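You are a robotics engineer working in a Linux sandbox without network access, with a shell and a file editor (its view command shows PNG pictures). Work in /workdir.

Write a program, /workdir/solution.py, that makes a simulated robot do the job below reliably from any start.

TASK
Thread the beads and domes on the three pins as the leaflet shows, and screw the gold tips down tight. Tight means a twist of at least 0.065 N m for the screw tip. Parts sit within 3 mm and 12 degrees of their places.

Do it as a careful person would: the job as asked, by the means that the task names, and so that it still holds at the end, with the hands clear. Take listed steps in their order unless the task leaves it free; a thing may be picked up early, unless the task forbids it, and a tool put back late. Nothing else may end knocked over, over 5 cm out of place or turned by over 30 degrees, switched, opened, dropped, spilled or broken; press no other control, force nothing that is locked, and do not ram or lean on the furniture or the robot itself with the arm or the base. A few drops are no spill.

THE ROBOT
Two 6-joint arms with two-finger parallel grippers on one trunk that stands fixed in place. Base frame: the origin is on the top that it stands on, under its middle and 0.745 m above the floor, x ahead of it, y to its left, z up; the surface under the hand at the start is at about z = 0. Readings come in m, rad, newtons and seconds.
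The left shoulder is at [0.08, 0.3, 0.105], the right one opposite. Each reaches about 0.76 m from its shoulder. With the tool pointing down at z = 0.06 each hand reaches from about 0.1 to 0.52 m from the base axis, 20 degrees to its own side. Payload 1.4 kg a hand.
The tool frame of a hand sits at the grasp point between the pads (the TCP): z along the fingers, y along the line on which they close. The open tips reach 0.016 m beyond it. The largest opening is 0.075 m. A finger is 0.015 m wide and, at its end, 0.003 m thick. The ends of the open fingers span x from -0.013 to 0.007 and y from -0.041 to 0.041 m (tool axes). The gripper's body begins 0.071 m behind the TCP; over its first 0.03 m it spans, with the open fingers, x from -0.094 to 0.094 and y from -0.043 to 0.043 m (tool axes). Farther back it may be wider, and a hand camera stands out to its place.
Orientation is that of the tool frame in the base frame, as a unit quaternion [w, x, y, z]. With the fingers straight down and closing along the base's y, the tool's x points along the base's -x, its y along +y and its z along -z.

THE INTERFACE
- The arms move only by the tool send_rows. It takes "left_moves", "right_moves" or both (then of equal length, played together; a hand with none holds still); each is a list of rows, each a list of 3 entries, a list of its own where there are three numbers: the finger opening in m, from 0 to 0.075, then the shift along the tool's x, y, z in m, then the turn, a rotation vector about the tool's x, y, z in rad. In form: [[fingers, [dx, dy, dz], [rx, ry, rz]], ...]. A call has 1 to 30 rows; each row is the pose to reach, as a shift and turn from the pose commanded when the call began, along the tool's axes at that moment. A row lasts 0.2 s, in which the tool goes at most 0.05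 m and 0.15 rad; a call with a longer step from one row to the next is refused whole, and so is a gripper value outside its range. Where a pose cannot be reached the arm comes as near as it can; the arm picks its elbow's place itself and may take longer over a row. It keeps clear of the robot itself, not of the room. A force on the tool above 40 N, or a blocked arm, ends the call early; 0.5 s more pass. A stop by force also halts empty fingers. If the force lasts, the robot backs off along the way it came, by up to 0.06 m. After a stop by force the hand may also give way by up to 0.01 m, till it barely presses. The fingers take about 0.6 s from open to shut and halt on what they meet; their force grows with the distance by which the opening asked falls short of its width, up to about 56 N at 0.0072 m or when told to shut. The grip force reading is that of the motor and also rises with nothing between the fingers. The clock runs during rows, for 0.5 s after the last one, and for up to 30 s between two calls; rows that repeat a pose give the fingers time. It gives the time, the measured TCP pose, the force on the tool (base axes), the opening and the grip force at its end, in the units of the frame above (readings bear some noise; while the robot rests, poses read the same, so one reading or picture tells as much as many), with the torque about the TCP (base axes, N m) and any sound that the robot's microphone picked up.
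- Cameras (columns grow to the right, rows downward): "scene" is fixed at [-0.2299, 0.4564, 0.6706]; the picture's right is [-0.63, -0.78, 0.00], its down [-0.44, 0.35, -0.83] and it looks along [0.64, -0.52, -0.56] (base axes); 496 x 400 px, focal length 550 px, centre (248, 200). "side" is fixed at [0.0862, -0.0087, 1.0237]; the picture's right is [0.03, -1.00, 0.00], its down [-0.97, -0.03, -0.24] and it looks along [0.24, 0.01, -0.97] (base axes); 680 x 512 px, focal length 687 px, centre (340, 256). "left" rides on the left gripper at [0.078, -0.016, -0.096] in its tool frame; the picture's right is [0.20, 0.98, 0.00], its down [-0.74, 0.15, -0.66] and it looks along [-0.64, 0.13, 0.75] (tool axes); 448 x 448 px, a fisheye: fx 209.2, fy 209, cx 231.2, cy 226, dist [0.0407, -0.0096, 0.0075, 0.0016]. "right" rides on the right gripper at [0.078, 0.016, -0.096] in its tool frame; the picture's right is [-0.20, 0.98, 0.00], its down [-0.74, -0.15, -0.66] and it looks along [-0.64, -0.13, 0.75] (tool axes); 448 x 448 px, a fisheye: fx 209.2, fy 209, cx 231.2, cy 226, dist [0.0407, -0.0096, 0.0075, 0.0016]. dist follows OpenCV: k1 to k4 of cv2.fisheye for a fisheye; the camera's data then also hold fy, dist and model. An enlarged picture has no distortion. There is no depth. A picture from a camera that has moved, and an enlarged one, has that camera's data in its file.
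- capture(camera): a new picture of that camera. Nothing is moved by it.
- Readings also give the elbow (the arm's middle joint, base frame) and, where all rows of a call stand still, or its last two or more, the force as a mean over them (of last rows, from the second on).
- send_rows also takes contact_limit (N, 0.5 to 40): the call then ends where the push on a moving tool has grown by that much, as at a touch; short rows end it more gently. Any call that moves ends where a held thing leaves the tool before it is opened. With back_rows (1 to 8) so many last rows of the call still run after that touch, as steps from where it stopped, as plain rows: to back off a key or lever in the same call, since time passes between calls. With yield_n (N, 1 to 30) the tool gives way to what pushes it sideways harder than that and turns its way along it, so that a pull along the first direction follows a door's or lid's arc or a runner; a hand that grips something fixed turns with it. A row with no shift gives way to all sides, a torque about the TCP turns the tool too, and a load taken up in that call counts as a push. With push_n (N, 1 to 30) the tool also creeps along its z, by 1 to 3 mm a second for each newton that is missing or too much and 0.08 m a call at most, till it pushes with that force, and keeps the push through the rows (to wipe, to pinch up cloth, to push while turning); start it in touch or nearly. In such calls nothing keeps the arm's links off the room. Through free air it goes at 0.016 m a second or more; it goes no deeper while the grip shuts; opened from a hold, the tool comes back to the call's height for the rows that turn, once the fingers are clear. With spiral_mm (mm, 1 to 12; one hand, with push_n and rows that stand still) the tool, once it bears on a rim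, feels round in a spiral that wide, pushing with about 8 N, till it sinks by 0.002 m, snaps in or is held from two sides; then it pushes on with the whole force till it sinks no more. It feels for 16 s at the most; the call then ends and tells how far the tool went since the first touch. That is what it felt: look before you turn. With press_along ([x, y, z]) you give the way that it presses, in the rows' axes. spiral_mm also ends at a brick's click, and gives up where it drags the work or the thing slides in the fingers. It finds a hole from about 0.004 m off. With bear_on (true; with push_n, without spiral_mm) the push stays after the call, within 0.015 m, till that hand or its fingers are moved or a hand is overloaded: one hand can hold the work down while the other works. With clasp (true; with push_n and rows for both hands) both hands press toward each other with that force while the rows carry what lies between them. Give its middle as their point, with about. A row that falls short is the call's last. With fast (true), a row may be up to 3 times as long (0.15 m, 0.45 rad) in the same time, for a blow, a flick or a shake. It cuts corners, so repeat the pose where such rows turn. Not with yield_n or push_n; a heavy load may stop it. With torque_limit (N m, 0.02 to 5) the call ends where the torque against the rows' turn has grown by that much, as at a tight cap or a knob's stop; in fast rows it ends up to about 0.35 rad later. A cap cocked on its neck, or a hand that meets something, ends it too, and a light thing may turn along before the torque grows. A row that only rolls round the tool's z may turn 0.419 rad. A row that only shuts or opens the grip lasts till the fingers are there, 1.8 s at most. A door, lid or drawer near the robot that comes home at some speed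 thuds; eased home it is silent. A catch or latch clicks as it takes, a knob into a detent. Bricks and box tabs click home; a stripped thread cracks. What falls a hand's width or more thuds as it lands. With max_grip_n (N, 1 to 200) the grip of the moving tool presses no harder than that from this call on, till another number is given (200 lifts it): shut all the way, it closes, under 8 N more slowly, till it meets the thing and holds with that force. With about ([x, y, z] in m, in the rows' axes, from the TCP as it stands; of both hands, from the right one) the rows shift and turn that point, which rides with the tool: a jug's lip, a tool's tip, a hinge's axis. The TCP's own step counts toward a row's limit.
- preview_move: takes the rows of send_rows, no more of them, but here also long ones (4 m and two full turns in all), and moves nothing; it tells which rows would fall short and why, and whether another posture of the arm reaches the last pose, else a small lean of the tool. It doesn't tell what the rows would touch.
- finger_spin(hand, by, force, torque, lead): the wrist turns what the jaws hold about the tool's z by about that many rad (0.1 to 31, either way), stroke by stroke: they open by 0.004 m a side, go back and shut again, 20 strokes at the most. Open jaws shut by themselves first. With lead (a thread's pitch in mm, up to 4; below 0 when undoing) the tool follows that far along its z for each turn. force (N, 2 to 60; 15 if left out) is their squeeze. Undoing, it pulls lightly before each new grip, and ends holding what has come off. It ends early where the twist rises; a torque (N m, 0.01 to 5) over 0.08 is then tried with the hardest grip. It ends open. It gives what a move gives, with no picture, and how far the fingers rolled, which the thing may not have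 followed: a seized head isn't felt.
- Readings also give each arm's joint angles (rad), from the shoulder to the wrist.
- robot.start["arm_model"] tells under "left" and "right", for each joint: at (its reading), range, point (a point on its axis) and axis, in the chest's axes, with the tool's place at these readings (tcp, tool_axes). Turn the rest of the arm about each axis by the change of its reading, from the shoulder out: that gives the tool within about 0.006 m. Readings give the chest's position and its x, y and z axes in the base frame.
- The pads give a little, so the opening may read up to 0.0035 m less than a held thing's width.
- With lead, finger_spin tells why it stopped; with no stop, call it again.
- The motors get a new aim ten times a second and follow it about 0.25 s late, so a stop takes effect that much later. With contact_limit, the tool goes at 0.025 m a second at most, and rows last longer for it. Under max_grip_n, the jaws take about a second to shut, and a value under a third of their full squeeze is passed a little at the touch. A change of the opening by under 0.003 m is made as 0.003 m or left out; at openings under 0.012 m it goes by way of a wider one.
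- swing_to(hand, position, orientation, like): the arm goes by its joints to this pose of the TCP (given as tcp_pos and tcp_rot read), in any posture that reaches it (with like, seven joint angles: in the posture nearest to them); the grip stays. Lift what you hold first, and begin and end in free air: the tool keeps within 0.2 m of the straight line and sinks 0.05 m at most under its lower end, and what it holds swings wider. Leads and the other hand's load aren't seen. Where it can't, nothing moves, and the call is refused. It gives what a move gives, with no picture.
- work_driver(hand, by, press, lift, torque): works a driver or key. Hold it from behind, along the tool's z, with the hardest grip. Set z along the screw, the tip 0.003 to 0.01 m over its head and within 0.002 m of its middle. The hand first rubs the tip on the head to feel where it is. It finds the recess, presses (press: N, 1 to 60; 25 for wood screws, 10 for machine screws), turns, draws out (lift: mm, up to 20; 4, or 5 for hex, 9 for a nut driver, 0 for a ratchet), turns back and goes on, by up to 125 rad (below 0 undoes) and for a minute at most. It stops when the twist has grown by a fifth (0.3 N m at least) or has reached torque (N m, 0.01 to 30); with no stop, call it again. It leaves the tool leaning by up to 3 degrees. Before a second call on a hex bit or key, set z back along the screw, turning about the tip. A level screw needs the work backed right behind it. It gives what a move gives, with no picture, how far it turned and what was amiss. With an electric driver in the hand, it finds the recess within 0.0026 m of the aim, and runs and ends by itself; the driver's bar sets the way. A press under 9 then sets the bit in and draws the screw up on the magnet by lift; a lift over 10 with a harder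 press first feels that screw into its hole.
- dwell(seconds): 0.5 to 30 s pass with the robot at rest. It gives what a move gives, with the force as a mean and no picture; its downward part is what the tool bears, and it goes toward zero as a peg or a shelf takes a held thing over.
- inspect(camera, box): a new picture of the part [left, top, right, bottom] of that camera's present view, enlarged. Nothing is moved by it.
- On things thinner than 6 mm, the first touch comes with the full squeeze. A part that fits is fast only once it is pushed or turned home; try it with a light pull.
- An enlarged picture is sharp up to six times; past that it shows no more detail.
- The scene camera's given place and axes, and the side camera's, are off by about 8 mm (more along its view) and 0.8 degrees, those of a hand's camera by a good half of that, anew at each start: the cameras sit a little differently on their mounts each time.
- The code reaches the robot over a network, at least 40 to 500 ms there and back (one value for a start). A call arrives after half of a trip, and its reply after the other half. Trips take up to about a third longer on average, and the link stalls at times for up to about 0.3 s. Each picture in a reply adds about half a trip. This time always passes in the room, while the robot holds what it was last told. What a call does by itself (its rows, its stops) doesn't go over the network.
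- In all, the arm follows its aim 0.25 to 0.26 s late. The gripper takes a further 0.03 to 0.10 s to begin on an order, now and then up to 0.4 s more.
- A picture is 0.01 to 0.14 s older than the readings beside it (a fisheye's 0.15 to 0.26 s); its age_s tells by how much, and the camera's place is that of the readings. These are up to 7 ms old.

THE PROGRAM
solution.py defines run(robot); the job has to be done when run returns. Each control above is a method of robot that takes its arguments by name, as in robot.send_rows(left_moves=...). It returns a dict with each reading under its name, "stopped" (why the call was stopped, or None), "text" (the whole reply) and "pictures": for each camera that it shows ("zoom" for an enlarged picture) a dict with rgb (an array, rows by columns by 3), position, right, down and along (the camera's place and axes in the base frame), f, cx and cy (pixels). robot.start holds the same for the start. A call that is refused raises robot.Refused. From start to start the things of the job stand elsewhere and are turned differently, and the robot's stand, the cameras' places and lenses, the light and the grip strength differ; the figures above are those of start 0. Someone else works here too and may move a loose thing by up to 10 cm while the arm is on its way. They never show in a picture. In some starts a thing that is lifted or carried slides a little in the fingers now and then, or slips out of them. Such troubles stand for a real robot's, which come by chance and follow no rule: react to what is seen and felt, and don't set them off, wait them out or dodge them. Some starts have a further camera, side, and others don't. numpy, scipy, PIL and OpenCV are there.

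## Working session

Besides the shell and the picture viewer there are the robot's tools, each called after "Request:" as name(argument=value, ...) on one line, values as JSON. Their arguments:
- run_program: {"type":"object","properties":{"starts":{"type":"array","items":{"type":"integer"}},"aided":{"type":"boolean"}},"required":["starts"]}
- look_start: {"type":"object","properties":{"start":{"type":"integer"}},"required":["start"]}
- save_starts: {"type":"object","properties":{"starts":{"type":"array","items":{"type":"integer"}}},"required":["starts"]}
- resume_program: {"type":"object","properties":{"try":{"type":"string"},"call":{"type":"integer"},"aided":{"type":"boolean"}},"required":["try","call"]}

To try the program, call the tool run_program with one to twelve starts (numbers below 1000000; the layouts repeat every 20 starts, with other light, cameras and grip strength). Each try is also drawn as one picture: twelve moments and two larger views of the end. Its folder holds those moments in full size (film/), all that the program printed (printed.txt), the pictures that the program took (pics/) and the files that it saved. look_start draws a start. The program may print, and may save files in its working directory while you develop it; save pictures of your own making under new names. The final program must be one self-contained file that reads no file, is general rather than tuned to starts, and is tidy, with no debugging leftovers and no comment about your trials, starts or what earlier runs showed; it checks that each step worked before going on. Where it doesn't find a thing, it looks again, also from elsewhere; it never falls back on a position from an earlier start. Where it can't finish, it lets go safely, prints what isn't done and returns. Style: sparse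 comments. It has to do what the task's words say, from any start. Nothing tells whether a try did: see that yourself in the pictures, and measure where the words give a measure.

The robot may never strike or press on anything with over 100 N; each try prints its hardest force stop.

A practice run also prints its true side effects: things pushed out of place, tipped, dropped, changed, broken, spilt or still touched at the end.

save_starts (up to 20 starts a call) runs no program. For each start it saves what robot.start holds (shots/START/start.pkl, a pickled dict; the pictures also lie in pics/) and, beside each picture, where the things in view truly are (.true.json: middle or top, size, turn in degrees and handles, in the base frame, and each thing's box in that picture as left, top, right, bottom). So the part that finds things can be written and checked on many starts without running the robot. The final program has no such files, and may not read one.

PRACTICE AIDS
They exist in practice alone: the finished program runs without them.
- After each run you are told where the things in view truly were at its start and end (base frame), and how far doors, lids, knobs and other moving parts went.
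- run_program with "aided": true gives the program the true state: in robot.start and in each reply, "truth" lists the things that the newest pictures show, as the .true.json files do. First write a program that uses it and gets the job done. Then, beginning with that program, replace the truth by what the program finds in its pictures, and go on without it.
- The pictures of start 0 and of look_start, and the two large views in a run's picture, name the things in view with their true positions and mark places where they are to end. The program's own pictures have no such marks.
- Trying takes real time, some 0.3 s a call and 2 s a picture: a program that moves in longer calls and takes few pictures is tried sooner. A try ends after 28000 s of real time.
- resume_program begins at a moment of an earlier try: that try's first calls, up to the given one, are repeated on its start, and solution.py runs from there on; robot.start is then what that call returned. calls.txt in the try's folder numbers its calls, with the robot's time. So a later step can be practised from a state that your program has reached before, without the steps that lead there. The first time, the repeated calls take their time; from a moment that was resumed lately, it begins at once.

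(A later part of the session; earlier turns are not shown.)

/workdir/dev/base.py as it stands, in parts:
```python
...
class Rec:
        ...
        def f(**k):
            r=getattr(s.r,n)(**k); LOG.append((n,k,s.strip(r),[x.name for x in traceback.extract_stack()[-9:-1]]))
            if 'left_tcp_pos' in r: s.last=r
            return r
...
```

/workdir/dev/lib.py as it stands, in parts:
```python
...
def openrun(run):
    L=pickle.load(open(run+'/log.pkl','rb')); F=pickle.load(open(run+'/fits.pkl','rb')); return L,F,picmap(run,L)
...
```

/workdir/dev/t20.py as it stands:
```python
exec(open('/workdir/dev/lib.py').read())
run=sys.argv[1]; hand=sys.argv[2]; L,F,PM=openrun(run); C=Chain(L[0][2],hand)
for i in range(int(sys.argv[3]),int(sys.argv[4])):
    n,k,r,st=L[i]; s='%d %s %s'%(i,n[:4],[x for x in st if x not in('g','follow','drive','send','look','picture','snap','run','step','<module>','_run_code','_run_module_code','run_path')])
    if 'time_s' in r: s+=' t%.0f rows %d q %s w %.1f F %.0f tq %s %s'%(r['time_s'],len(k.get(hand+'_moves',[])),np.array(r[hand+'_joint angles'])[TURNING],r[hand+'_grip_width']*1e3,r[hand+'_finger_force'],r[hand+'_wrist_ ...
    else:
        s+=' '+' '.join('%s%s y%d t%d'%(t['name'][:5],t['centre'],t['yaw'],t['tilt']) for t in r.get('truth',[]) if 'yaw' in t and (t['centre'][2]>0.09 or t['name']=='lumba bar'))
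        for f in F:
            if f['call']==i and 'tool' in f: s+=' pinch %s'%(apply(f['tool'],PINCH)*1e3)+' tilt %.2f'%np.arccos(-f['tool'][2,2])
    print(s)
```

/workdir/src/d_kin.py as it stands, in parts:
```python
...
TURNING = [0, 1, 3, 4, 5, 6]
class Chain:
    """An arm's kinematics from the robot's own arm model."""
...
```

```bash
cd /workdir && python3 - <<'EOF'
exec(open('/workdir/dev/lib.py').read())
for run in sorted(glob.glob('runs/020_start*')):
    L,F,PM=openrun(run); o=''
    for side in('left','right'):
        for kind in ('capture','inspect'):
            a=[f['share'] for f in F if f.get('side')==side and L[f['call']][0]==kind]
            if a: o+=' | %s %s n%d min %.2f med %.2f'%(side[0],kind[:3],len(a),min(a),np.median(a))
    print(run[-3:],o)
EOF
head -30 runs/020_start135/notes.txt | cut -c1-120
```

```text
132  | l cap n39 min 0.71 med 0.88 | l ins n21 min 0.69 med 0.79 | r cap n97 min 0.59 med 0.87 | r ins n29 min 0.63 med 0.77
133  | l cap n37 min 0.66 med 0.86 | l ins n23 min 0.65 med 0.76 | r cap n95 min 0.76 med 0.86 | r ins n28 min 0.64 med 0.79
134  | l cap n43 min 0.70 med 0.88 | l ins n21 min 0.71 med 0.79 | r cap n95 min 0.73 med 0.82 | r ins n21 min 0.65 med 0.77
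135  | l cap n39 min 0.69 med 0.83 | l ins n21 min 0.66 med 0.75 | r cap n100 min 0.59 med 0.82 | r ins n20 min 0.64 med 0.74
136  | l cap n38 min 0.65 med 0.87 | l ins n22 min 0.66 med 0.76 | r cap n97 min 0.71 med 0.84 | r ins n28 min 0.67 med 0.81
137  | l cap n65 min 0.81 med 0.90 | l ins n20 min 0.71 med 0.86
138  | l cap n35 min 0.71 med 0.88 | l ins n18 min 0.65 med 0.76 | r cap n99 min 0.73 med 0.85 | r ins n31 min 0.64 med 0.80
139  | l cap n39 min 0.73 med 0.88 | l ins n23 min 0.70 med 0.79 | r cap n135 min 0.64 med 0.84 | r ins n23 min 0.61 med 0.78
140  | l cap n39 min 0.72 med 0.85 | l ins n29 min 0.69 med 0.76 | r cap n97 min 0.75 med 0.83 | r ins n33 min 0.76 med 0.81
141  | l cap n44 min 0.68 med 0.82 | l ins n24 min 0.68 med 0.75 | r cap n100 min 0.76 med 0.82 | r ins n34 min 0.65 med 0.84
144  | l cap n37 min 0.74 med 0.87 | l ins n23 min 0.70 med 0.81 | r cap n89 min 0.76 med 0.84 | r ins n29 min 0.68 med 0.78
151  | l cap n41 min 0.71 med 0.88 | l ins n20 min 0.74 med 0.79 | r cap n95 min 0.71 med 0.87 | r ins n23 min 0.64 med 0.78
1 t=2   TEXT head pan, tilt: [-0.274, 1.185]
2 t=4   TEXT head pan, tilt: [-0.274, 1.185]
3 t=4 calib left 0.82/157
4 t=4 KIT PUT [296.9 -31.4] 3.1
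4 t=4 survey left True [296.9 -31.4]
5 t=8   TEXT head pan, tilt: [-0.274, 1.185]
6 t=9   TEXT head pan, tilt: [-0.274, 1.185]
7 t=11   TEXT head pan, tilt: [-0.274, 1.185]
8 t=11 calib right 0.91/186
9 t=11 survey right True [296.9 -31.4]
10 t=16   TEXT head pan, tilt: [-0.274, 1.185]
10 t=16 PLAN spacer left left [-50.0 115.0 19.0] tilt 0.40 slid 0.0
11 t=20   TEXT head pan, tilt: [-0.274, 1.185]
12 t=20   ! look jump [2.8 4.5 -3.2] 0.89/291
13 t=20   sees spacer True 0.83/50 [0.3 -0.0 0.3]
14 t=23   TEXT head pan, tilt: [-0.274, 1.185]
16 t=24   TEXT head pan, tilt: [-0.274, 1.185]
17 t=25   TEXT head pan, tilt: [-0.274, 1.185]
17 t=25   shift [-0.2 -1.3 -1.1]
19 t=26   TEXT head pan, tilt: [-0.274, 1.185]
19 t=26   shift [-0.0 1.6 -0.9]
21 t=29   TEXT head pan, tilt: [-0.274, 1.185]
23 t=32   TEXT head pan, tilt: [-0.274, 1.185]
24 t=32   held [0.2 -0.4 1.1] [-22.9 -0.2] w 12.2 -> [-0.0 0.0 1.0] [-24.5 -0.5] w 12.2 0.86/57
25 t=34   TEXT head pan, tilt: [-0.274, 1.185]
27 t=37   TEXT head pan, tilt: [-0.274, 1.185]
28 t=37   gap [-0.2 -0.1 6.3] lean [-0.2 0.5] 0.89/411 1.00/40
29 t=40   TEXT head pan, tilt: [-0.274, 1.185]
30 t=40   gap [-0.7 -0.2 -7.9] lean [1.2 -0.9] 0.84/304 1.00/46
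31 t=41   TEXT head pan, tilt: [-0.274, 1.185]
```

```bash
cd /workdir && python3 - <<'EOF'
exec(open('/workdir/dev/lib.py').read())
L,F,PM=openrun('runs/020_start135'); print(list(L[0][2]['pictures']),[k for k in L[0][2]])
for s in (139,140):
  L,F,PM=openrun('runs/020_start%d'%s); last=L[0][2]; tot=0
  for i,(n,k,r,st) in enumerate(L):
    if i and 'pick' in st: tot=0
    if 'torque_limit' in k:
        h='right'; d=r[h+'_joint angles'][6]-last[h+'_joint angles'][6]; tot+=d
        if tot>33: print(s,i,'%.1f'%tot,'dt %.1f'%(r['time_s']-last['time_s']),len(k['right_moves']),'before',last[h+'_wrist_torque'],'after',r[h+'_wrist_torque'],r[h+'_wrist_force'],'w %.1f'%(r[h+'_grip_width']*1e3),r[h+'_finger_force'],np.array(r[h+'_joint angles'])[TURNING],bool(r['stopped']))
    if 'time_s' in r: last=r
EOF
```

```text
['scene', 'right', 'left', 'side'] ['stopped', 'text', 'time_s', 'left_tcp_pos', 'left_tcp_rot', 'left_wrist_force', 'left_wrist_torque', 'left_grip_width', 'left_finger_force', 'left_joint angles', 'left_elbow', 'right_tcp_pos', 'right_tcp_rot', 'right_wrist_force', 'right_wrist_torque', 'right_grip_width', 'right_finger_force', 'right_joint angles', 'right_elbow', 'chest position', 'chest axes', 'head pan, tilt', 'pictures', 'arm_model']
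139 237 35.3 dt 7.6 27 before [-0.01, -0.03, 0.02] after [0.05, 0.0, 0.07] [-5.7, -5.4, 0.2] w 12.0 37.9 [0.78 0.52 1.23 1.4  1.84 1.36] False
139 242 38.2 dt 8.5 27 before [0.0, 0.0, -0.03] after [0.11, 0.01, 0.13] [-5.3, -6.9, -0.2] w 12.3 37.3 [0.78 0.52 1.23 1.4  1.84 1.36] False
139 247 38.4 dt 1.6 27 before [-0.01, 0.0, -0.03] after [0.05, 0.02, -0.14] [-0.7, -0.6, 0.5] w 12.0 38.8 [ 0.73  0.48  1.29  1.3   1.28 -1.2 ] True
139 252 38.7 dt 1.5 27 before [-0.01, -0.06, -0.08] after [-0.02, -0.03, -0.16] [-3.6, -2.4, -1.2] w 12.0 36.9 [ 0.73  0.47  1.3   1.31  1.27 -1.26] True
139 383 34.9 dt 5.8 24 before [-0.19, 0.07, 0.07] after [-0.11, -0.02, 0.06] [-5.2, -7.9, -0.7] w 12.0 36.3 [0.93 0.78 0.81 1.48 1.84 1.16] False
139 388 37.3 dt 5.8 24 before [-0.15, 0.09, 0.02] after [0.06, -0.03, 0.1] [-5.5, -7.7, 0.2] w 12.3 36.9 [0.93 0.78 0.8  1.48 1.84 1.16] False
139 393 39.8 dt 8.6 24 before [-0.04, 0.08, 0.05] after [-0.12, -0.06, 0.08] [-5.0, -7.0, -0.3] w 12.3 37.7 [0.93 0.78 0.8  1.48 1.84 1.16] False
139 398 42.2 dt 8.3 24 before [-0.13, 0.03, 0.04] after [-0.1, 0.0, 0.11] [-5.5, -8.0, -0.2] w 12.3 37.5 [0.93 0.78 0.81 1.47 1.84 1.16] False
139 403 44.6 dt 8.6 24 before [-0.24, 0.07, 0.07] after [-0.07, -0.04, 0.11] [-5.8, -7.7, 0.2] w 12.0 39.0 [0.93 0.78 0.8  1.48 1.84 1.16] False
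139 408 44.7 dt 1.1 24 before [-0.17, 0.03, 0.05] after [0.04, 0.11, -0.11] [-5.5, -6.8, -5.6] w 12.0 37.0 [ 0.89  0.68  0.98  1.34  1.28 -1.15] True
139 415 44.7 dt 1.1 25 before [-0.07, -0.03, 0.01] after [-0.06, 0.23, -0.16] [-6.6, -5.6, -0.4] w 12.3 39.7 [ 0.89  0.69  0.97  1.36  1.26 -1.22] True
139 695 34.4 dt 5.0 22 before [-0.05, 0.05, 0.04] after [-0.07, -0.03, 0.04] [-5.1, -6.7, -0.8] w 12.0 41.3 [0.86 0.64 0.88 1.52 1.82 1.01] False
139 700 36.4 dt 5.1 22 before [-0.06, 0.0, 0.05] after [-0.04, 0.0, 0.08] [-5.0, -5.9, -1.8] w 12.0 38.4 [0.86 0.64 0.88 1.51 1.82 1.01] False
139 710 38.1 dt 6.0 19 before [-0.01, 0.1, 0.07] after [0.0, -0.02, 0.15] [-5.2, -6.7, -0.4] w 12.0 34.2 [0.86 0.63 0.89 1.51 1.82 1.01] False
139 715 40.1 dt 6.6 22 before [-0.04, 0.06, 0.11] after [-0.04, 0.03, 0.08] [-5.5, -6.5, -1.5] w 12.3 36.0 [0.86 0.63 0.89 1.51 1.82 1.01] False
139 720 42.0 dt 5.9 22 before [-0.08, 0.06, 0.05] after [0.03, -0.05, 0.09] [-6.6, -7.6, -2.0] w 12.0 38.5 [0.85 0.64 0.88 1.51 1.82 1.01] False
139 725 44.0 dt 5.0 22 before [-0.02, 0.02, 0.2] after [-0.08, -0.06, 0.08] [-4.8, -7.5, 0.4] w 12.0 39.4 [0.86 0.64 0.88 1.52 1.82 1.01] False
139 730 46.0 dt 5.8 22 before [0.01, 0.0, 0.24] after [0.06, 0.0, 0.15] [-5.3, -7.2, -2.5] w 12.0 39.6 [0.85 0.63 0.89 1.51 1.83 1.01] False
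139 735 48.0 dt 6.6 22 before [-0.02, 0.09, 0.23] after [0.06, 0.04, 0.16] [-4.6, -7.9, 1.2] w 12.0 52.3 [0.86 0.64 0.87 1.52 1.82 1.01] False
139 740 49.9 dt 8.2 22 before [-0.12, 0.05, 0.19] after [0.05, -0.01, 0.23] [-4.9, -7.9, -1.5] w 12.0 51.5 [0.85 0.63 0.89 1.51 1.82 1.  ] False
139 745 51.9 dt 5.8 22 before [-0.03, 0.06, 0.24] after [-0.02, -0.05, 0.21] [-4.2, -6.3, -0.8] w 12.0 52.2 [0.85 0.63 0.89 1.5  1.82 1.  ] False
139 750 53.8 dt 5.9 22 before [0.01, 0.04, 0.21] after [0.06, 0.03, 0.18] [-5.0, -7.7, -1.2] w 12.0 52.1 [0.85 0.64 0.87 1.52 1.82 1.01] False
139 755 55.8 dt 5.2 21 before [-0.03, 0.08, 0.26] after [0.02, 0.0, 0.21] [-3.9, -4.4, -0.7] w 12.0 51.5 [0.85 0.63 0.88 1.51 1.81 1.  ] False
139 760 57.8 dt 6.7 22 before [-0.02, 0.05, 0.2] after [0.03, 0.01, 0.23] [-5.0, -7.4, -2.0] w 12.0 52.2 [0.86 0.64 0.88 1.52 1.82 1.  ] False
139 765 59.7 dt 5.9 22 before [-0.11, 0.04, 0.22] after [0.05, 0.0, 0.16] [-5.4, -7.1, 0.4] w 12.0 51.9 [0.85 0.64 0.88 1.52 1.82 1.  ] False
139 770 61.7 dt 5.8 22 before [-0.03, 0.09, 0.24] after [0.07, -0.04, 0.21] [-5.4, -7.9, -2.0] w 12.0 51.6 [0.86 0.64 0.88 1.51 1.82 1.01] False
140 276 35.6 dt 8.1 27 before [0.03, 0.02, 0.01] after [0.08, 0.0, 0.02] [-4.6, -5.4, -1.1] w 12.2 31.9 [0.7  0.39 1.41 1.29 1.87 1.44] False
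140 281 38.5 dt 8.4 27 before [0.01, -0.03, 0.01] after [0.06, 0.0, 0.14] [-3.5, -4.3, 0.8] w 12.2 33.0 [0.7  0.38 1.41 1.28 1.87 1.42] False
140 286 38.7 dt 1.4 27 before [0.01, 0.01, 0.0] after [-0.03, -0.02, -0.18] [-3.1, -0.5, -0.1] w 12.2 33.4 [ 0.65  0.32  1.5   1.15  1.28 -1.16] True
140 291 38.9 dt 1.3 28 before [0.0, -0.04, -0.15] after [-0.02, -0.05, -0.17] [-4.9, -2.5, 0.2] w 12.2 31.4 [ 0.64  0.35  1.46  1.22  1.27 -1.35] True
140 392 35.6 dt 6.4 27 before [0.02, 0.01, 0.08] after [0.01, 0.02, 0.04] [-4.9, -8.4, -0.6] w 12.2 32.9 [0.87 0.64 1.02 1.42 1.87 1.43] False
140 397 38.4 dt 8.0 27 before [-0.04, 0.03, 0.05] after [0.02, 0.02, 0.16] [-4.8, -7.8, -0.3] w 12.2 30.8 [0.87 0.63 1.03 1.41 1.87 1.42] False
140 402 39.2 dt 3.1 27 before [-0.04, 0.05, 0.01] after [0.02, -0.01, -0.17] [-1.2, -0.3, 0.5] w 12.2 33.4 [ 0.83  0.5   1.24  1.1   1.38 -0.65] True
140 407 39.4 dt 1.4 27 before [0.0, 0.02, -0.04] after [0.02, 0.02, -0.21] [-6.5, -5.7, 0.3] w 12.2 33.8 [ 0.82  0.57  1.12  1.3   1.28 -1.25] True
140 682 35.3 dt 5.4 24 before [-0.03, 0.02, 0.02] after [0.12, 0.05, 0.11] [-4.6, -6.8, -0.6] w 12.2 32.6 [0.79 0.49 1.08 1.44 1.85 1.23] False
140 687 37.7 dt 7.4 24 before [-0.02, -0.05, 0.02] after [0.1, 0.01, 0.11] [-5.3, -5.4, 0.4] w 11.9 32.9 [0.79 0.5  1.07 1.45 1.85 1.22] False
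140 692 39.7 dt 9.0 24 before [-0.02, 0.08, 0.04] after [-0.02, 0.02, -0.13] [1.4, 2.1, 0.9] w 12.2 30.1 [0.78 0.42 1.19 1.28 1.78 0.78] True
140 697 39.8 dt 1.2 24 before [0.05, 0.0, -0.04] after [0.02, -0.05, -0.21] [-7.0, -3.8, -1.4] w 12.2 31.6 [ 0.74  0.46  1.14  1.37  1.29 -1.13] True
```

```bash
cd /workdir && ls runs/020_start139 && cat > dev/t29.py <<'EOF'
exec(open('/workdir/dev/lib.py').read())
END={132:(-95,-74,-39,-96),133:(-87,-65,-21,-85),134:(-86,-63,-25,-80),135:(-88,-51,-56,-83),136:(-84,-57,-51,-81),137:(-85,-180),138:(-89,-51,-53,-98),139:(-84,-78,-54,-92),140:(-86,-78,-74,-98),141:(-85,-77,-65,-103),144:(-96,-75,-37,-97),151:(-91,-76,-35,-91)}
for s,e in END.items():
    L,F,PM=openrun('runs/020_start%d'%s); k=0; o=''; hd=lambda T:np.degrees(np.arctan2(-T[1,0],-T[0,0]))
    take=put=None
    for f in F:
        if 'tool' not in f: continue
        st=L[f['call']][3]
        if 'pick' in st: take=hd(f['tool'])
        if 'gap' in st and f['held'][0]=='tip': put=hd(f['tool'])
        if 'screw' in st and put is not None:
            k+=1; o+='  %.2f'%np.radians((e[0]+put-take-e[k]+180)%360-180); put=None
    print(s,o)
EOF
python3 dev/t29.py
```

```text
calls.txt
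film
film.png
fits.pkl
log.pkl
notes.txt
pics
printed.txt
solution.py
132   0.14  0.19  0.76
133   0.15  0.28  0.75
134   0.12  0.38  0.67
135   0.30  0.11  0.63
136   0.20  0.07  0.62
137   2.00
138   0.33  0.03  0.86
139   0.24  0.03  0.74
140   0.27  0.39  0.83
141   0.24  0.23  0.93
144   0.16  0.27  0.78
151   0.25  0.28  0.74
```

```bash
cd /workdir && cat > dev/t30.py <<'EOF'
exec(open('/workdir/dev/lib.py').read())
for run in sorted(glob.glob('runs/%s_start*'%sys.argv[1])):
    L,F,PM=openrun(run); last=L[0][2]; tot=0; rows=[]; tips=[]
    def yaw(i,step,p):
        for j in range(i,len(L) if step>0 else 0,step):
            c=[t for t in L[j][2].get('truth',[]) if t['name']=='screw tip' and np.linalg.norm(np.array(t['centre'])-p)<0.025] if L[j][0] in('capture','inspect') else []
            if c: return c[0]['yaw']
    for i,(n,k,r,st) in enumerate(L):
        if i and 'pick' in st and rows: tips.append(rows); rows=[]; tot=0
        if 'torque_limit' in k:
            h='left' if 'left_moves' in k else 'right'; d=abs(r[h+'_joint angles'][6]-last[h+'_joint angles'][6]); tot+=d; p=np.array(r[h+'_tcp_pos'])
            a,b=yaw(i,-1,p),yaw(i,1,p)
            if b is None: continue
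            dy=np.radians((a-b+90)%360-90)
            rows.append((tot,(rows[-1][1] if rows else 0)+dy,r[h+'_wrist_torque'][2],bool(r['stopped'])))
        if 'time_s' in r: last=r
    if rows: tips.append(rows)
    for rows in tips: print(run[-3:],'free %.2f'%np.median([r[2] for r in rows[:10]]),' '.join('%.1f/%.2f(%.2f%s)'%(a,b,c,'S'*d) for a,b,c,d in rows if a>37)[:170])
EOF
python3 dev/t30.py 019
```

```text
rt0 free 0.07 38.3/37.66(0.12) 39.0/38.03(-0.16S) 39.8/38.10(-0.18S) 40.7/38.14(-0.15S) 41.1/38.12(-0.20S)
rt0 free 0.08 38.3/37.65(0.14) 38.7/37.84(-0.13S) 39.2/37.84(-0.16S)
rt2 free 0.08 38.4/37.68(0.12) 38.8/37.91(-0.12S) 39.0/37.93(-0.19S)
rt2 free 0.07 38.4/37.72(0.12) 38.7/37.86(-0.11S) 39.0/37.84(-0.18S)
rt3 free 0.05 38.5/37.84(0.09) 38.8/38.00(-0.20S) 38.9/37.98(-0.15S)
rt3 free 0.04 38.3/37.73(0.11) 38.6/37.94(-0.15S) 38.8/40.95(-0.20S)
rt5 free 0.06 38.3/37.63(0.12) 39.0/37.98(-0.09S) 39.8/38.05(-0.18S) 40.7/38.08(-0.15S) 41.6/38.10(-0.14S) 42.6/38.12(-0.16S) 43.5/38.12(-0.12S) 44.5/38.14(-0.16S) 45.4/38.14(-0.15S) 4
rt5 free 0.08 38.0/36.29(0.04) 39.7/37.91(-0.13S) 40.5/37.94(-0.16S) 41.3/37.96(-0.14S) 42.2/37.98(-0.16S) 43.0/38.00(-0.13S)
rt6 free 0.05 38.5/37.77(0.09) 38.8/38.00(-0.14S) 38.9/38.01(-0.15S)
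rt6 free 0.06 38.3/37.84(0.13) 38.5/37.87(-0.19S) 38.7/37.80(-0.16S)
rt6 free 0.06 38.3/37.80(0.07) 39.1/38.52(-0.10S) 39.2/38.52(-0.21S)
rt7 free 0.07 38.5/37.80(0.16) 38.8/37.93(-0.18S) 39.0/37.94(-0.20S)
rt7 free 0.06 38.4/37.86(0.16) 38.8/37.91(-0.16S) 38.9/38.05(-0.16S)
rt7 free 0.07 38.5/37.80(0.07) 39.1/38.34(-0.12S) 39.3/38.54(-0.18S)
rt8 free 0.07 38.5/37.94(-0.08S) 38.7/37.94(-0.18S)
rt8 free 0.05 38.3/37.87(0.13) 38.5/37.94(-0.19S) 38.8/37.94(-0.13S)
rt8 free 0.06 38.5/37.91(0.13) 39.0/38.34(-0.11S) 39.1/38.36(-0.21S)
rt9 free 0.07 38.4/34.94(0.14) 38.7/35.15(-0.19S) 38.8/35.08(-0.20S)
rt9 free -0.20 38.5/0.07(-0.19S) 38.6/0.10(-0.20S)
rt9 free 0.07 39.1/18.81(-0.15S) 39.3/18.92(-0.19S)
```

```bash
cd /workdir && for r in 013 014 015 016 017; do echo == $r; ls runs/${r}_start0; tail -n 14 runs/${r}_start0/notes.txt 2>/dev/null | cut -c1-200 || tail -n 14 runs/${r}_start0/printed.txt | cut -c1-200; done 2>&1 | grep -v "^film\|pkl\|^pics\|^calls\|solution.py\|\.txt" | head -90
```

```text
== 013
222 t=199 near pred [-0.15 -0.17  3.45] seen [-0.14 -0.23  3.91] lean [0.25 0.24] 0.81/273 held [ 1.23  0.05 -0.56] [-23.7    0.49] w 24.9 0.99/123
223 t=201 F [-5.2, -4.6, 1.7]
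226 t=202 sunk pred [-0.08 -0.23 -1.82] seen [-0.15 -0.03 -8.13] lean [1.59 1.87] 0.83/247 held [ 1.25  0.06 -0.62] [-23.64   0.77] w 24.9 0.98/128
248 t=223 tip at grasp [ 1.13 -0.19 -1.47] 0.98/205
250 t=226 closed 12.5 16.6 [0.1, 0.2, 0.8]
251 t=226 ref [-0.6  -0.21  1.6 ] [-11.38   0.02] w 12.5 0.97/187
252 t=226 onpost [-1.83 -0.2   1.95] [-7.45  0.46] w 12.5 0.71/60
254 t=230 lifted [-1.87 -0.22  1.97] [-7.08  0.69] w 12.5 0.75/64
256 t=233 hover [-0.9  -0.8  15.83] 0.94/533
265 t=240 near pred [ 1.72 -0.78  4.72] seen [ 1.88 -1.08  4.09] lean [0.41 0.58] 0.77/185 held [-1.85 -0.21  1.95] [-7.64  0.76] w 12.5 0.80/49
281 t=256 near pred [ 0.33 -0.24  3.62] seen [ 0.37 -0.51  4.13] lean [0.93 0.63] 0.77/184 held [-1.83 -0.21  1.96] [-7.76  0.71] w 12.5 0.79/49
290 t=262 near pred [ 0.21 -0.02  4.13] seen [ 0.34 -0.14  4.17] lean [0.98 0.48] 0.77/188 held [-1.84 -0.21  1.97] [-7.75  0.65] w 12.5 0.79/49
291 t=264 F [-6.3, -3.5, -0.5]
299 t=270 sunk pred [ 0.15 -0.14 -1.27] seen [ 0.35 -0.18 -0.39] lean [1.42 0.78] 0.76/167 held [-1.86 -0.21  1.97] [-7.39  0.69] w 12.5 0.80/52
== 014
0 t=270 ['stopped', 'text', 'time_s', 'left_tcp_pos', 'left_tcp_rot', 'left_wrist_force', 'left_mean force', 'left_wrist_torque', 'left_grip_width', 'left_finger_force', 'left_joint angles', 'left_elb
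1 t=271 F [-5.8, -4.7, 0.2]
2 t=271 sunk pred [ 0.17 -0.18 -0.49] seen [ 0.35 -0.2  -0.35] lean [1.48 0.78] 0.78/170 held [-1.87 -0.21  1.98] [-7.38  0.69] w 12.5 0.80/52
3 t=273 F [-5.5, -3.7, 0.7]
4 t=273 sunk pred [ 0.51 -0.18 -1.07] seen [ 0.82 -0.41 -0.8 ] lean [2.06 0.87] 0.76/164 held [-1.87 -0.21  1.98] [-7.38  0.67] w 12.5 0.78/51
5 t=280 right_tcp_pos: [0.3631, -0.0629, 0.1097] | right_wrist_force: [4.7, 3.3, 2.4] | right_mean force: [4.62, 2.96, 2.46] | right_wrist_torque: [-0.05, 0.03, 0.05] | right_grip_width: 0.0216 | righ
6 t=280 pinch [ 4.4  -1.51  3.66] 0.64/133 [{'name': 'small dome', 'centre': [0.359, -0.068, 0.079], 'size': [0.026, 0.026, 0.016], 'yaw': -73.0, 'tilt': 1, 'foot_top_z': [0.071, 0.087]}, {'name': 'sc
7 t=346 right_tcp_pos: [0.3627, -0.0598, 0.064] | right_wrist_force: [-1.0, -0.9, 1.6] | right_mean force: [-1.01, -0.39, 1.38] | right_wrist_torque: [0.02, 0.07, 0.08] | right_grip_width: 0.075 | rig
8 t=346 pinch [  4.5    0.   -42.48] 0.63/191 [{'name': 'small dome', 'centre': [0.36, -0.067, 0.079], 'size': [0.026, 0.026, 0.016], 'yaw': -74.0, 'tilt': 0, 'foot_top_z': [0.071, 0.087]}, {'name': '
9 t=411 right_tcp_pos: [0.359, -0.0601, 0.0529] | right_wrist_force: [-2.8, -2.3, -0.4] | right_mean force: [-4.11, -1.7, 0.1] | right_wrist_torque: [0.02, 0.0, 0.08] | right_grip_width: 0.075 | right
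17 t=417 pinch [  0.61   1.5  -54.01] 0.61/216 [{'name': 'small dome', 'centre': [0.36, -0.067, 0.079], 'size': [0.026, 0.026, 0.016], 'yaw': -74.0, 'tilt': 0, 'foot_top_z': [0.071, 0.087]}, {'name': 
== 015
32 t=313 back head 1.16 pinch [ 0.6  -4.02  3.86] w 21.6 0.70/144 F [-6.02, -4.99, -3.26] M [-0.04, -0.05, -0.09] screw[0.359, -0.068] yaw 125.0 tilt 0 z 0.09 lumba[0.356, -0.023] yaw -86.0 tilt 0 z 0
35 t=316 trim head 1.16 pinch [ 0.15 -0.52  3.95] w 21.6 0.71/146 F [-0.5, 0.9, 0.6] M [0.0, -0.04, 0.03] screw[0.359, -0.068] yaw 125.0 tilt 0 z 0.09 lumba[0.356, -0.023] yaw -86.0 tilt 0 z 0.016
38 t=318 shut head 1.16 pinch [-0.07 -0.55  4.33] w 12.5 0.74/151 F [-2.17, -2.09, -0.53] M [0.01, 0.04, -0.04] screw[0.359, -0.068] yaw 125.0 tilt 0 z 0.09 lumba[0.356, -0.023] yaw -86.0 tilt 0 z 0.0
40 t=324 turned head -0.65 pinch [-1.21 -0.03  6.21] w 12.5 0.65/137 F [3.3, 2.37, 2.4] M [0.01, 0.0, 0.09] screw[0.358, -0.07] yaw 22.0 tilt 2 z 0.089 lumba[0.355, -0.024] yaw -86.0 tilt 2 z 0.016
43 t=327 open head -0.64 pinch [-0.38 -1.67  5.64] w 21.6 0.74/157 F [1.36, 1.11, 1.37] M [-0.06, 0.05, -0.02] screw[0.359, -0.068] yaw 22.0 tilt 0 z 0.089 lumba[0.356, -0.023] yaw -86.0 tilt 0 z 0.01
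45 t=332 back head 1.15 pinch [ 0.33 -4.09  6.55] w 21.6 0.67/141 F [-5.99, -4.97, -3.32] M [-0.03, -0.1, -0.06] screw[0.359, -0.068] yaw 22.0 tilt 0 z 0.089 lumba[0.356, -0.023] yaw -86.0 tilt 0 z 0.
49 t=336 trim head 1.15 pinch [-0.32  0.15  4.74] w 21.6 0.70/146 F [-0.7, -0.6, -0.8] M [-0.02, 0.01, 0.02] screw[0.359, -0.068] yaw 22.0 tilt 0 z 0.089 lumba[0.356, -0.023] yaw -86.0 tilt 0 z 0.016
52 t=338 shut head 1.15 pinch [ 0.23 -0.5   4.17] w 12.8 0.74/133 F [-3.78, -3.33, -1.34] M [0.0, 0.02, -0.02] screw[0.359, -0.068] yaw 23.0 tilt 0 z 0.089 lumba[0.355, -0.023] yaw -86.0 tilt 0 z 0.01
54 t=345 turned head -0.66 pinch [ 0.07 -0.46  4.43] w 12.5 0.51/100 F [4.24, 2.9, 3.09] M [-0.04, -0.02, 0.1] screw[0.358, -0.071] yaw -79.0 tilt 4 z 0.089 lumba[0.355, -0.025] yaw -86.0 tilt 4 z 0.0
57 t=347 open head -0.65 pinch [ 0.42 -3.24  5.72] w 21.6 0.74/163 F [-0.95, -0.69, -0.46] M [0.03, 0.0, 0.03] screw[0.359, -0.068] yaw -79.0 tilt 0 z 0.089 lumba[0.355, -0.023] yaw -86.0 tilt 0 z 0.0
59 t=352 back head 1.15 pinch [ 1.73 -4.21  6.78] w 21.6 0.70/158 F [-6.47, -5.47, -3.55] M [-0.05, -0.07, -0.04] screw[0.359, -0.068] yaw -79.0 tilt 0 z 0.089 lumba[0.355, -0.023] yaw -86.0 tilt 0 z 
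62 t=355 trim head 1.15 pinch [0.27 0.39 2.53] w 21.6 0.68/147 F [-3.0, -2.2, -1.8] M [0.01, -0.05, 0.0] screw[0.359, -0.068] yaw -79.0 tilt 0 z 0.089 lumba[0.355, -0.023] yaw -86.0 tilt 0 z 0.016
65 t=357 shut head 1.15 pinch [ 0.69 -0.32  2.15] w 13.2 0.71/136 F [-0.17, -0.44, -0.03] M [-0.04, 0.0, -0.05] screw[0.359, -0.068] yaw -79.0 tilt 0 z 0.089 lumba[0.355, -0.023] yaw -86.0 tilt 0 z 0.
67 t=364 turned head -0.66 pinch [-0.34 -0.4   3.91] w 13.0 0.54/105 F [5.8, 2.8, 4.36] M [-0.09, 0.15, 0.06] screw[0.357, -0.072] yaw 180.0 tilt 5 z 0.089 lumba[0.354, -0.026] yaw -86.0 tilt 5 z 0.01
== 016
235 t=742 back pinch [-0.01 -0.18  0.47] lean -0.2 w 24.4 0.91/290 screw[0.359, -0.068] yaw -63.0 tilt 0 z 0.087
238 t=753 free 1.96 8.2s F [-6.12, -4.16, 0.12] M [0.07, 0.04, 0.1]
242 t=761 back pinch [ 1.3   1.92 -0.18] lean -0.0 w 24.4 0.91/290 screw[0.359, -0.068] yaw -64.0 tilt 0 z 0.087
245 t=772 free 1.95 8.4s F [-5.92, -4.19, 0.08] M [0.09, 0.02, 0.08]
249 t=779 back pinch [1.14 1.42 0.77] lean 0.2 w 23.5 0.91/292 screw[0.359, -0.068] yaw -65.0 tilt 0 z 0.087
252 t=789 free 1.96 7.6s F [-4.78, -3.1, -0.08] M [0.03, -0.01, 0.1]
256 t=796 back pinch [ 0.23 -0.43  0.95] lean -0.2 w 24.4 0.92/294 screw[0.359, -0.068] yaw -66.0 tilt 0 z 0.087
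259 t=806 free 1.96 7.2s F [-5.52, -3.81, 0.1] M [0.1, 0.01, 0.1]
263 t=814 back pinch [ 0.56 -0.67 -0.22] lean -0.1 w 23.5 0.93/292 screw[0.359, -0.068] yaw -67.0 tilt 0 z 0.087
266 t=824 free 1.96 7.2s F [-4.54, -2.98, -0.04] M [0.06, 0.04, 0.12]
270 t=831 back pinch [ 1.67 -2.41  2.09] lean -0.1 w 24.4 0.90/286 screw[0.359, -0.068] yaw -68.0 tilt 0 z 0.087
273 t=834 trim pinch [ 0.4  -0.04  0.79] lean 0.6 w 24.4 0.92/293 screw[0.359, -0.068] yaw -68.0 tilt 0 z 0.087
276 t=844 free 1.97 7.2s F [-5.87, -4.69, 0.26] M [0.07, 0.04, 0.11]
280 t=848 end pinch [ 0.72  0.1  30.88] lean 0.4 w 29.5 0.92/417 screw[0.359, -0.068] yaw -69.0 tilt 0 z 0.087
== 017
185 t=806 stopped pinch [-0.05 -0.88  0.57] lean 0.2 w 11.9 0.91/334 screw[0.36, -0.069] yaw -95.0 tilt 1 z 0.087 lumba[0.356, -0.024] yaw -86.0 tilt 1 z 0.016
188 t=808 open pinch [-0.07 -0.99  0.44] lean 0.1 w 24.0 0.91/296 screw[0.359, -0.069] yaw -95.0 tilt 0 z 0.087 lumba[0.356, -0.024] yaw -86.0 tilt 0 z 0.016
190 t=810 back pinch [-2.22 -2.47  0.27] lean -0.4 w 24.0 0.89/287 screw[0.359, -0.069] yaw -95.0 tilt 0 z 0.087 lumba[0.356, -0.024] yaw -86.0 tilt 0 z 0.016
204 t=825 0.2 200 56.2 turned 0.15 .672, 0.365, 0.0, 1.435, 1.124, 1.471, -0.463] | right joints allow a turn about the tool's z of: [2.618, -1.571] | stopped in row 4 (right hand): the torque grew by
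205 t=825 stopped pinch [-0.07 -0.58  0.44] lean 0.3 w 12.1 0.92/334 screw[0.36, -0.069] yaw -97.0 tilt 0 z 0.087 lumba[0.356, -0.024] yaw -86.0 tilt 0 z 0.016
208 t=827 open pinch [-0.04 -0.52  0.36] lean 0.3 w 24.0 0.91/293 screw[0.359, -0.069] yaw -97.0 tilt 0 z 0.087 lumba[0.356, -0.024] yaw -86.0 tilt 0 z 0.016
210 t=830 back pinch [-0.06 -2.95  1.68] lean -0.4 w 24.0 0.85/272 screw[0.359, -0.069] yaw -97.0 tilt 0 z 0.087 lumba[0.356, -0.024] yaw -86.0 tilt 0 z 0.016
239 t=868 2 200 55.5 free 2.58 6.5s None Mz 0.130 lag 89.6
242 t=870 open pinch [3.05 0.58 0.19] lean -0.0 w 24.0 0.93/485 screw[0.359, -0.068] yaw -115.0 tilt 0 z 0.087 lumba[0.356, -0.024] yaw -86.0 tilt 0 z 0.016
244 t=876 back pinch [-1.8  -2.68  2.84] lean -0.3 w 24.0 0.86/278 screw[0.359, -0.068] yaw -115.0 tilt 0 z 0.087 lumba[0.356, -0.024] yaw -86.0 tilt 0 z 0.016
264 t=903 2 200 55.9 free 2.25 5.8s None Mz 0.129 lag 82.4
267 t=905 open pinch [1.26 1.23 1.11] lean 0.0 w 24.0 0.92/472 screw[0.359, -0.068] yaw -118.0 tilt 0 z 0.087 lumba[0.356, -0.023] yaw -86.0 tilt 0 z 0.016
269 t=910 back pinch [-0.1  -1.9   2.05] lean -0.3 w 24.0 0.88/282 screw[0.359, -0.068] yaw -118.0 tilt 0 z 0.087 lumba[0.356, -0.023] yaw -86.0 tilt 0 z 0.016
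282 t=925 end pinch [-0.57 -5.57 33.12] lean -0.4 w 29.9 0.83/323 screw[0.359, -0.068] yaw -118.0 tilt 0 z 0.087 lumba[0.356, -0.023] yaw -86.0 tilt 0 z 0.016
```

```bash
cd /workdir && sed -n '58,68p' runs/020_start137/notes.txt | cut -c1-140; python3 dev/t20.py runs/020_start137 left 186 317 | awk 'NR<16 || NR>78' | grep -v trim | cut -c1-200; python3 - <<'EOF'
exec(open('/workdir/dev/lib.py').read())
L,F,PM=openrun('runs/020_start137')
for h in('left','right'):
    C=Chain(L[0][2],h); print(C.range.T,C.axes[5],C.at)
EOF
```

```text
152 t=174 PLAN tip right left [-50.0 -205.0 19.0] tilt 0.30 slid 0.3
155 t=178   sees tip True 0.86/67 [0.0 0.1 0.1]
164 t=189   shift [0.5 -2.8 -2.8]
169 t=194   held [-0.3 -0.1 -2.0] [-17.3 -0.4] w 12.6 -> [-0.4 0.1 -2.0] [-18.6 0.0] w 12.6 0.72/64
173 t=199   gap [-0.1 0.2 7.3] lean [-0.1 0.6] 0.71/202 0.96/49
175 t=202   gap [-0.5 0.2 -4.3] lean [1.5 -0.9] 0.76/202 0.95/52
182 t=217   shift [0.4 1.9 -3.1]
250 t=448   TEXT stopped in row 3 (left hand): the torque grew by the amount asked; the commanded pose is now the measured one
255 t=454   TEXT stopped in row 4 (left hand): the torque grew by the amount asked; the commanded pose is now the measured one
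260 t=459   TEXT stopped in row 4 (left hand): the torque grew by the amount asked; the commanded pose is now the measured one
270 t=471   shift [-0.0 0.1 2.7]
186 send ['screw', 'twist', 'grip'] t228 rows 2 q [ 0.62  0.31  1.52  1.28  1.25 -1.42] w 21.9 F 0 tq [-0.04, -0.06, 0.0] 
187 send ['screw', 'go'] t234 rows 27 q [0.67 0.32 1.5  1.29 1.84 1.43] w 21.9 F 0 tq [-0.06, 0.02, -0.06] 
188 capt ['screw', 'centre']  pinch [  0.16 -43.43  99.42] tilt 0.30
189 send ['screw', 'grip'] t235 rows 2 q [0.67 0.32 1.5  1.29 1.84 1.43] w 12.1 F 39 tq [-0.04, -0.07, -0.02] 
190 send ['screw', 'twist', 'go'] t245 rows 27 q [ 0.62  0.32  1.5   1.29  1.25 -1.42] w 12.1 F 39 tq [0.07, -0.04, 0.08] 
191 send ['screw', 'twist', 'grip'] t246 rows 2 q [ 0.62  0.32  1.5   1.29  1.25 -1.42] w 21.9 F 0 tq [0.05, -0.02, 0.0] 
192 send ['screw', 'go'] t252 rows 27 q [0.68 0.33 1.5  1.29 1.84 1.43] w 21.9 F 0 tq [-0.06, 0.02, -0.09] 
193 capt ['screw', 'centre']  pinch [ -0.53 -45.49  98.22] tilt 0.30
194 send ['screw', 'grip'] t253 rows 2 q [0.67 0.33 1.49 1.29 1.84 1.43] w 12.2 F 38 tq [0.0, 0.02, -0.04] 
195 send ['screw', 'twist', 'go'] t262 rows 27 q [ 0.61  0.31  1.51  1.28  1.25 -1.42] w 12.2 F 39 tq [0.08, -0.06, 0.06] 
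196 send ['screw', 'twist', 'grip'] t263 rows 2 q [ 0.62  0.31  1.52  1.28  1.25 -1.42] w 22.3 F 0 tq [0.03, -0.02, 0.0] 
197 send ['screw', 'go'] t269 rows 27 q [0.67 0.32 1.5  1.29 1.84 1.43] w 22.3 F 0 tq [-0.07, 0.01, -0.02] 
198 capt ['screw', 'centre']  pinch [ -0.85 -44.44  98.75] tilt 0.30
199 send ['screw', 'grip'] t270 rows 2 q [0.67 0.32 1.5  1.29 1.84 1.43] w 12.1 F 39 tq [0.0, -0.03, -0.02] 
200 send ['screw', 'twist', 'go'] t278 rows 27 q [ 0.62  0.32  1.51  1.29  1.25 -1.42] w 12.1 F 39 tq [0.08, -0.07, 0.11] 
271 capt ['screw', 'centre']  pinch [  3.04 -47.79 101.69] tilt 0.30
279 capt ['screw', 'centre']  pinch [  2.85 -44.53  99.57] tilt 0.31
287 capt ['screw', 'centre']  pinch [ -3.57 -43.17  96.94] tilt 0.29
295 capt ['screw', 'centre']  pinch [ -2.08 -43.05  99.72] tilt 0.27
300 capt ['screw', 'centre']  pinch [ -0.71 -45.32  98.38] tilt 0.25
301 send ['screw', 'grip'] t501 rows 2 q [0.65 0.33 1.5  1.4  1.78 2.05] w 12.2 F 39 tq [0.09, 0.07, -0.03] 
302 send ['screw', 'twist', 'go'] t502 rows 27 q [0.65 0.33 1.5  1.4  1.78 2.05] w 12.2 F 39 tq [0.16, 0.08, -0.05] 
303 send ['screw', 'twist', 'grip'] t507 rows 24 q [ 0.6   0.23  1.64  1.07  1.29 -0.83] w 21.9 F 0 tq [-0.01, -0.06, 0.05] 
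304 send ['screw', 'go'] t510 rows 30 q [ 0.6   0.35  1.46  1.44  1.24 -2.03] w 21.9 F 0 tq [-0.06, -0.03, 0.05] 
305 send ['screw', 'go'] t513 rows 13 q [ 0.6   0.23  1.64  1.07  1.28 -0.89] w 21.9 F 0 tq [0.05, 0.08, -0.06] 
306 capt ['screw', 'centre']  pinch [ -0.18 -42.07  96.38] tilt 0.34
314 capt ['screw', 'centre']  pinch [ -6.21 -42.64 101.2 ] tilt 0.34
315 send ['back_off', 'grip'] t524 rows 2 q [ 0.61  0.37  1.43  1.5   1.24 -2.05] w 22.1 F 0 tq [-0.06, -0.01, 0.04] 
316 send ['finish', 'back_off', 'grip'] t524 rows 2 q [ 0.61  0.37  1.43  1.5   1.24 -2.05] w 22.1 F 0 tq [-0.02, -0.07, 0.08] 
[[-2.58 -1.54  0.03 -1.54  0.03 -2.06]
 [ 3.02  2.06  3.05  1.54  3.11  2.06]] [0.   0.01 1.  ] [0.01 0.43 1.33 1.38 1.56 0.02]
[[-2.58 -1.54  0.03 -1.54  0.03 -2.06]
 [ 3.02  2.06  3.05  1.54  3.11  2.06]] [-0.01  0.01 -1.  ] [0.01 0.44 1.29 1.42 1.56 0.02]
```

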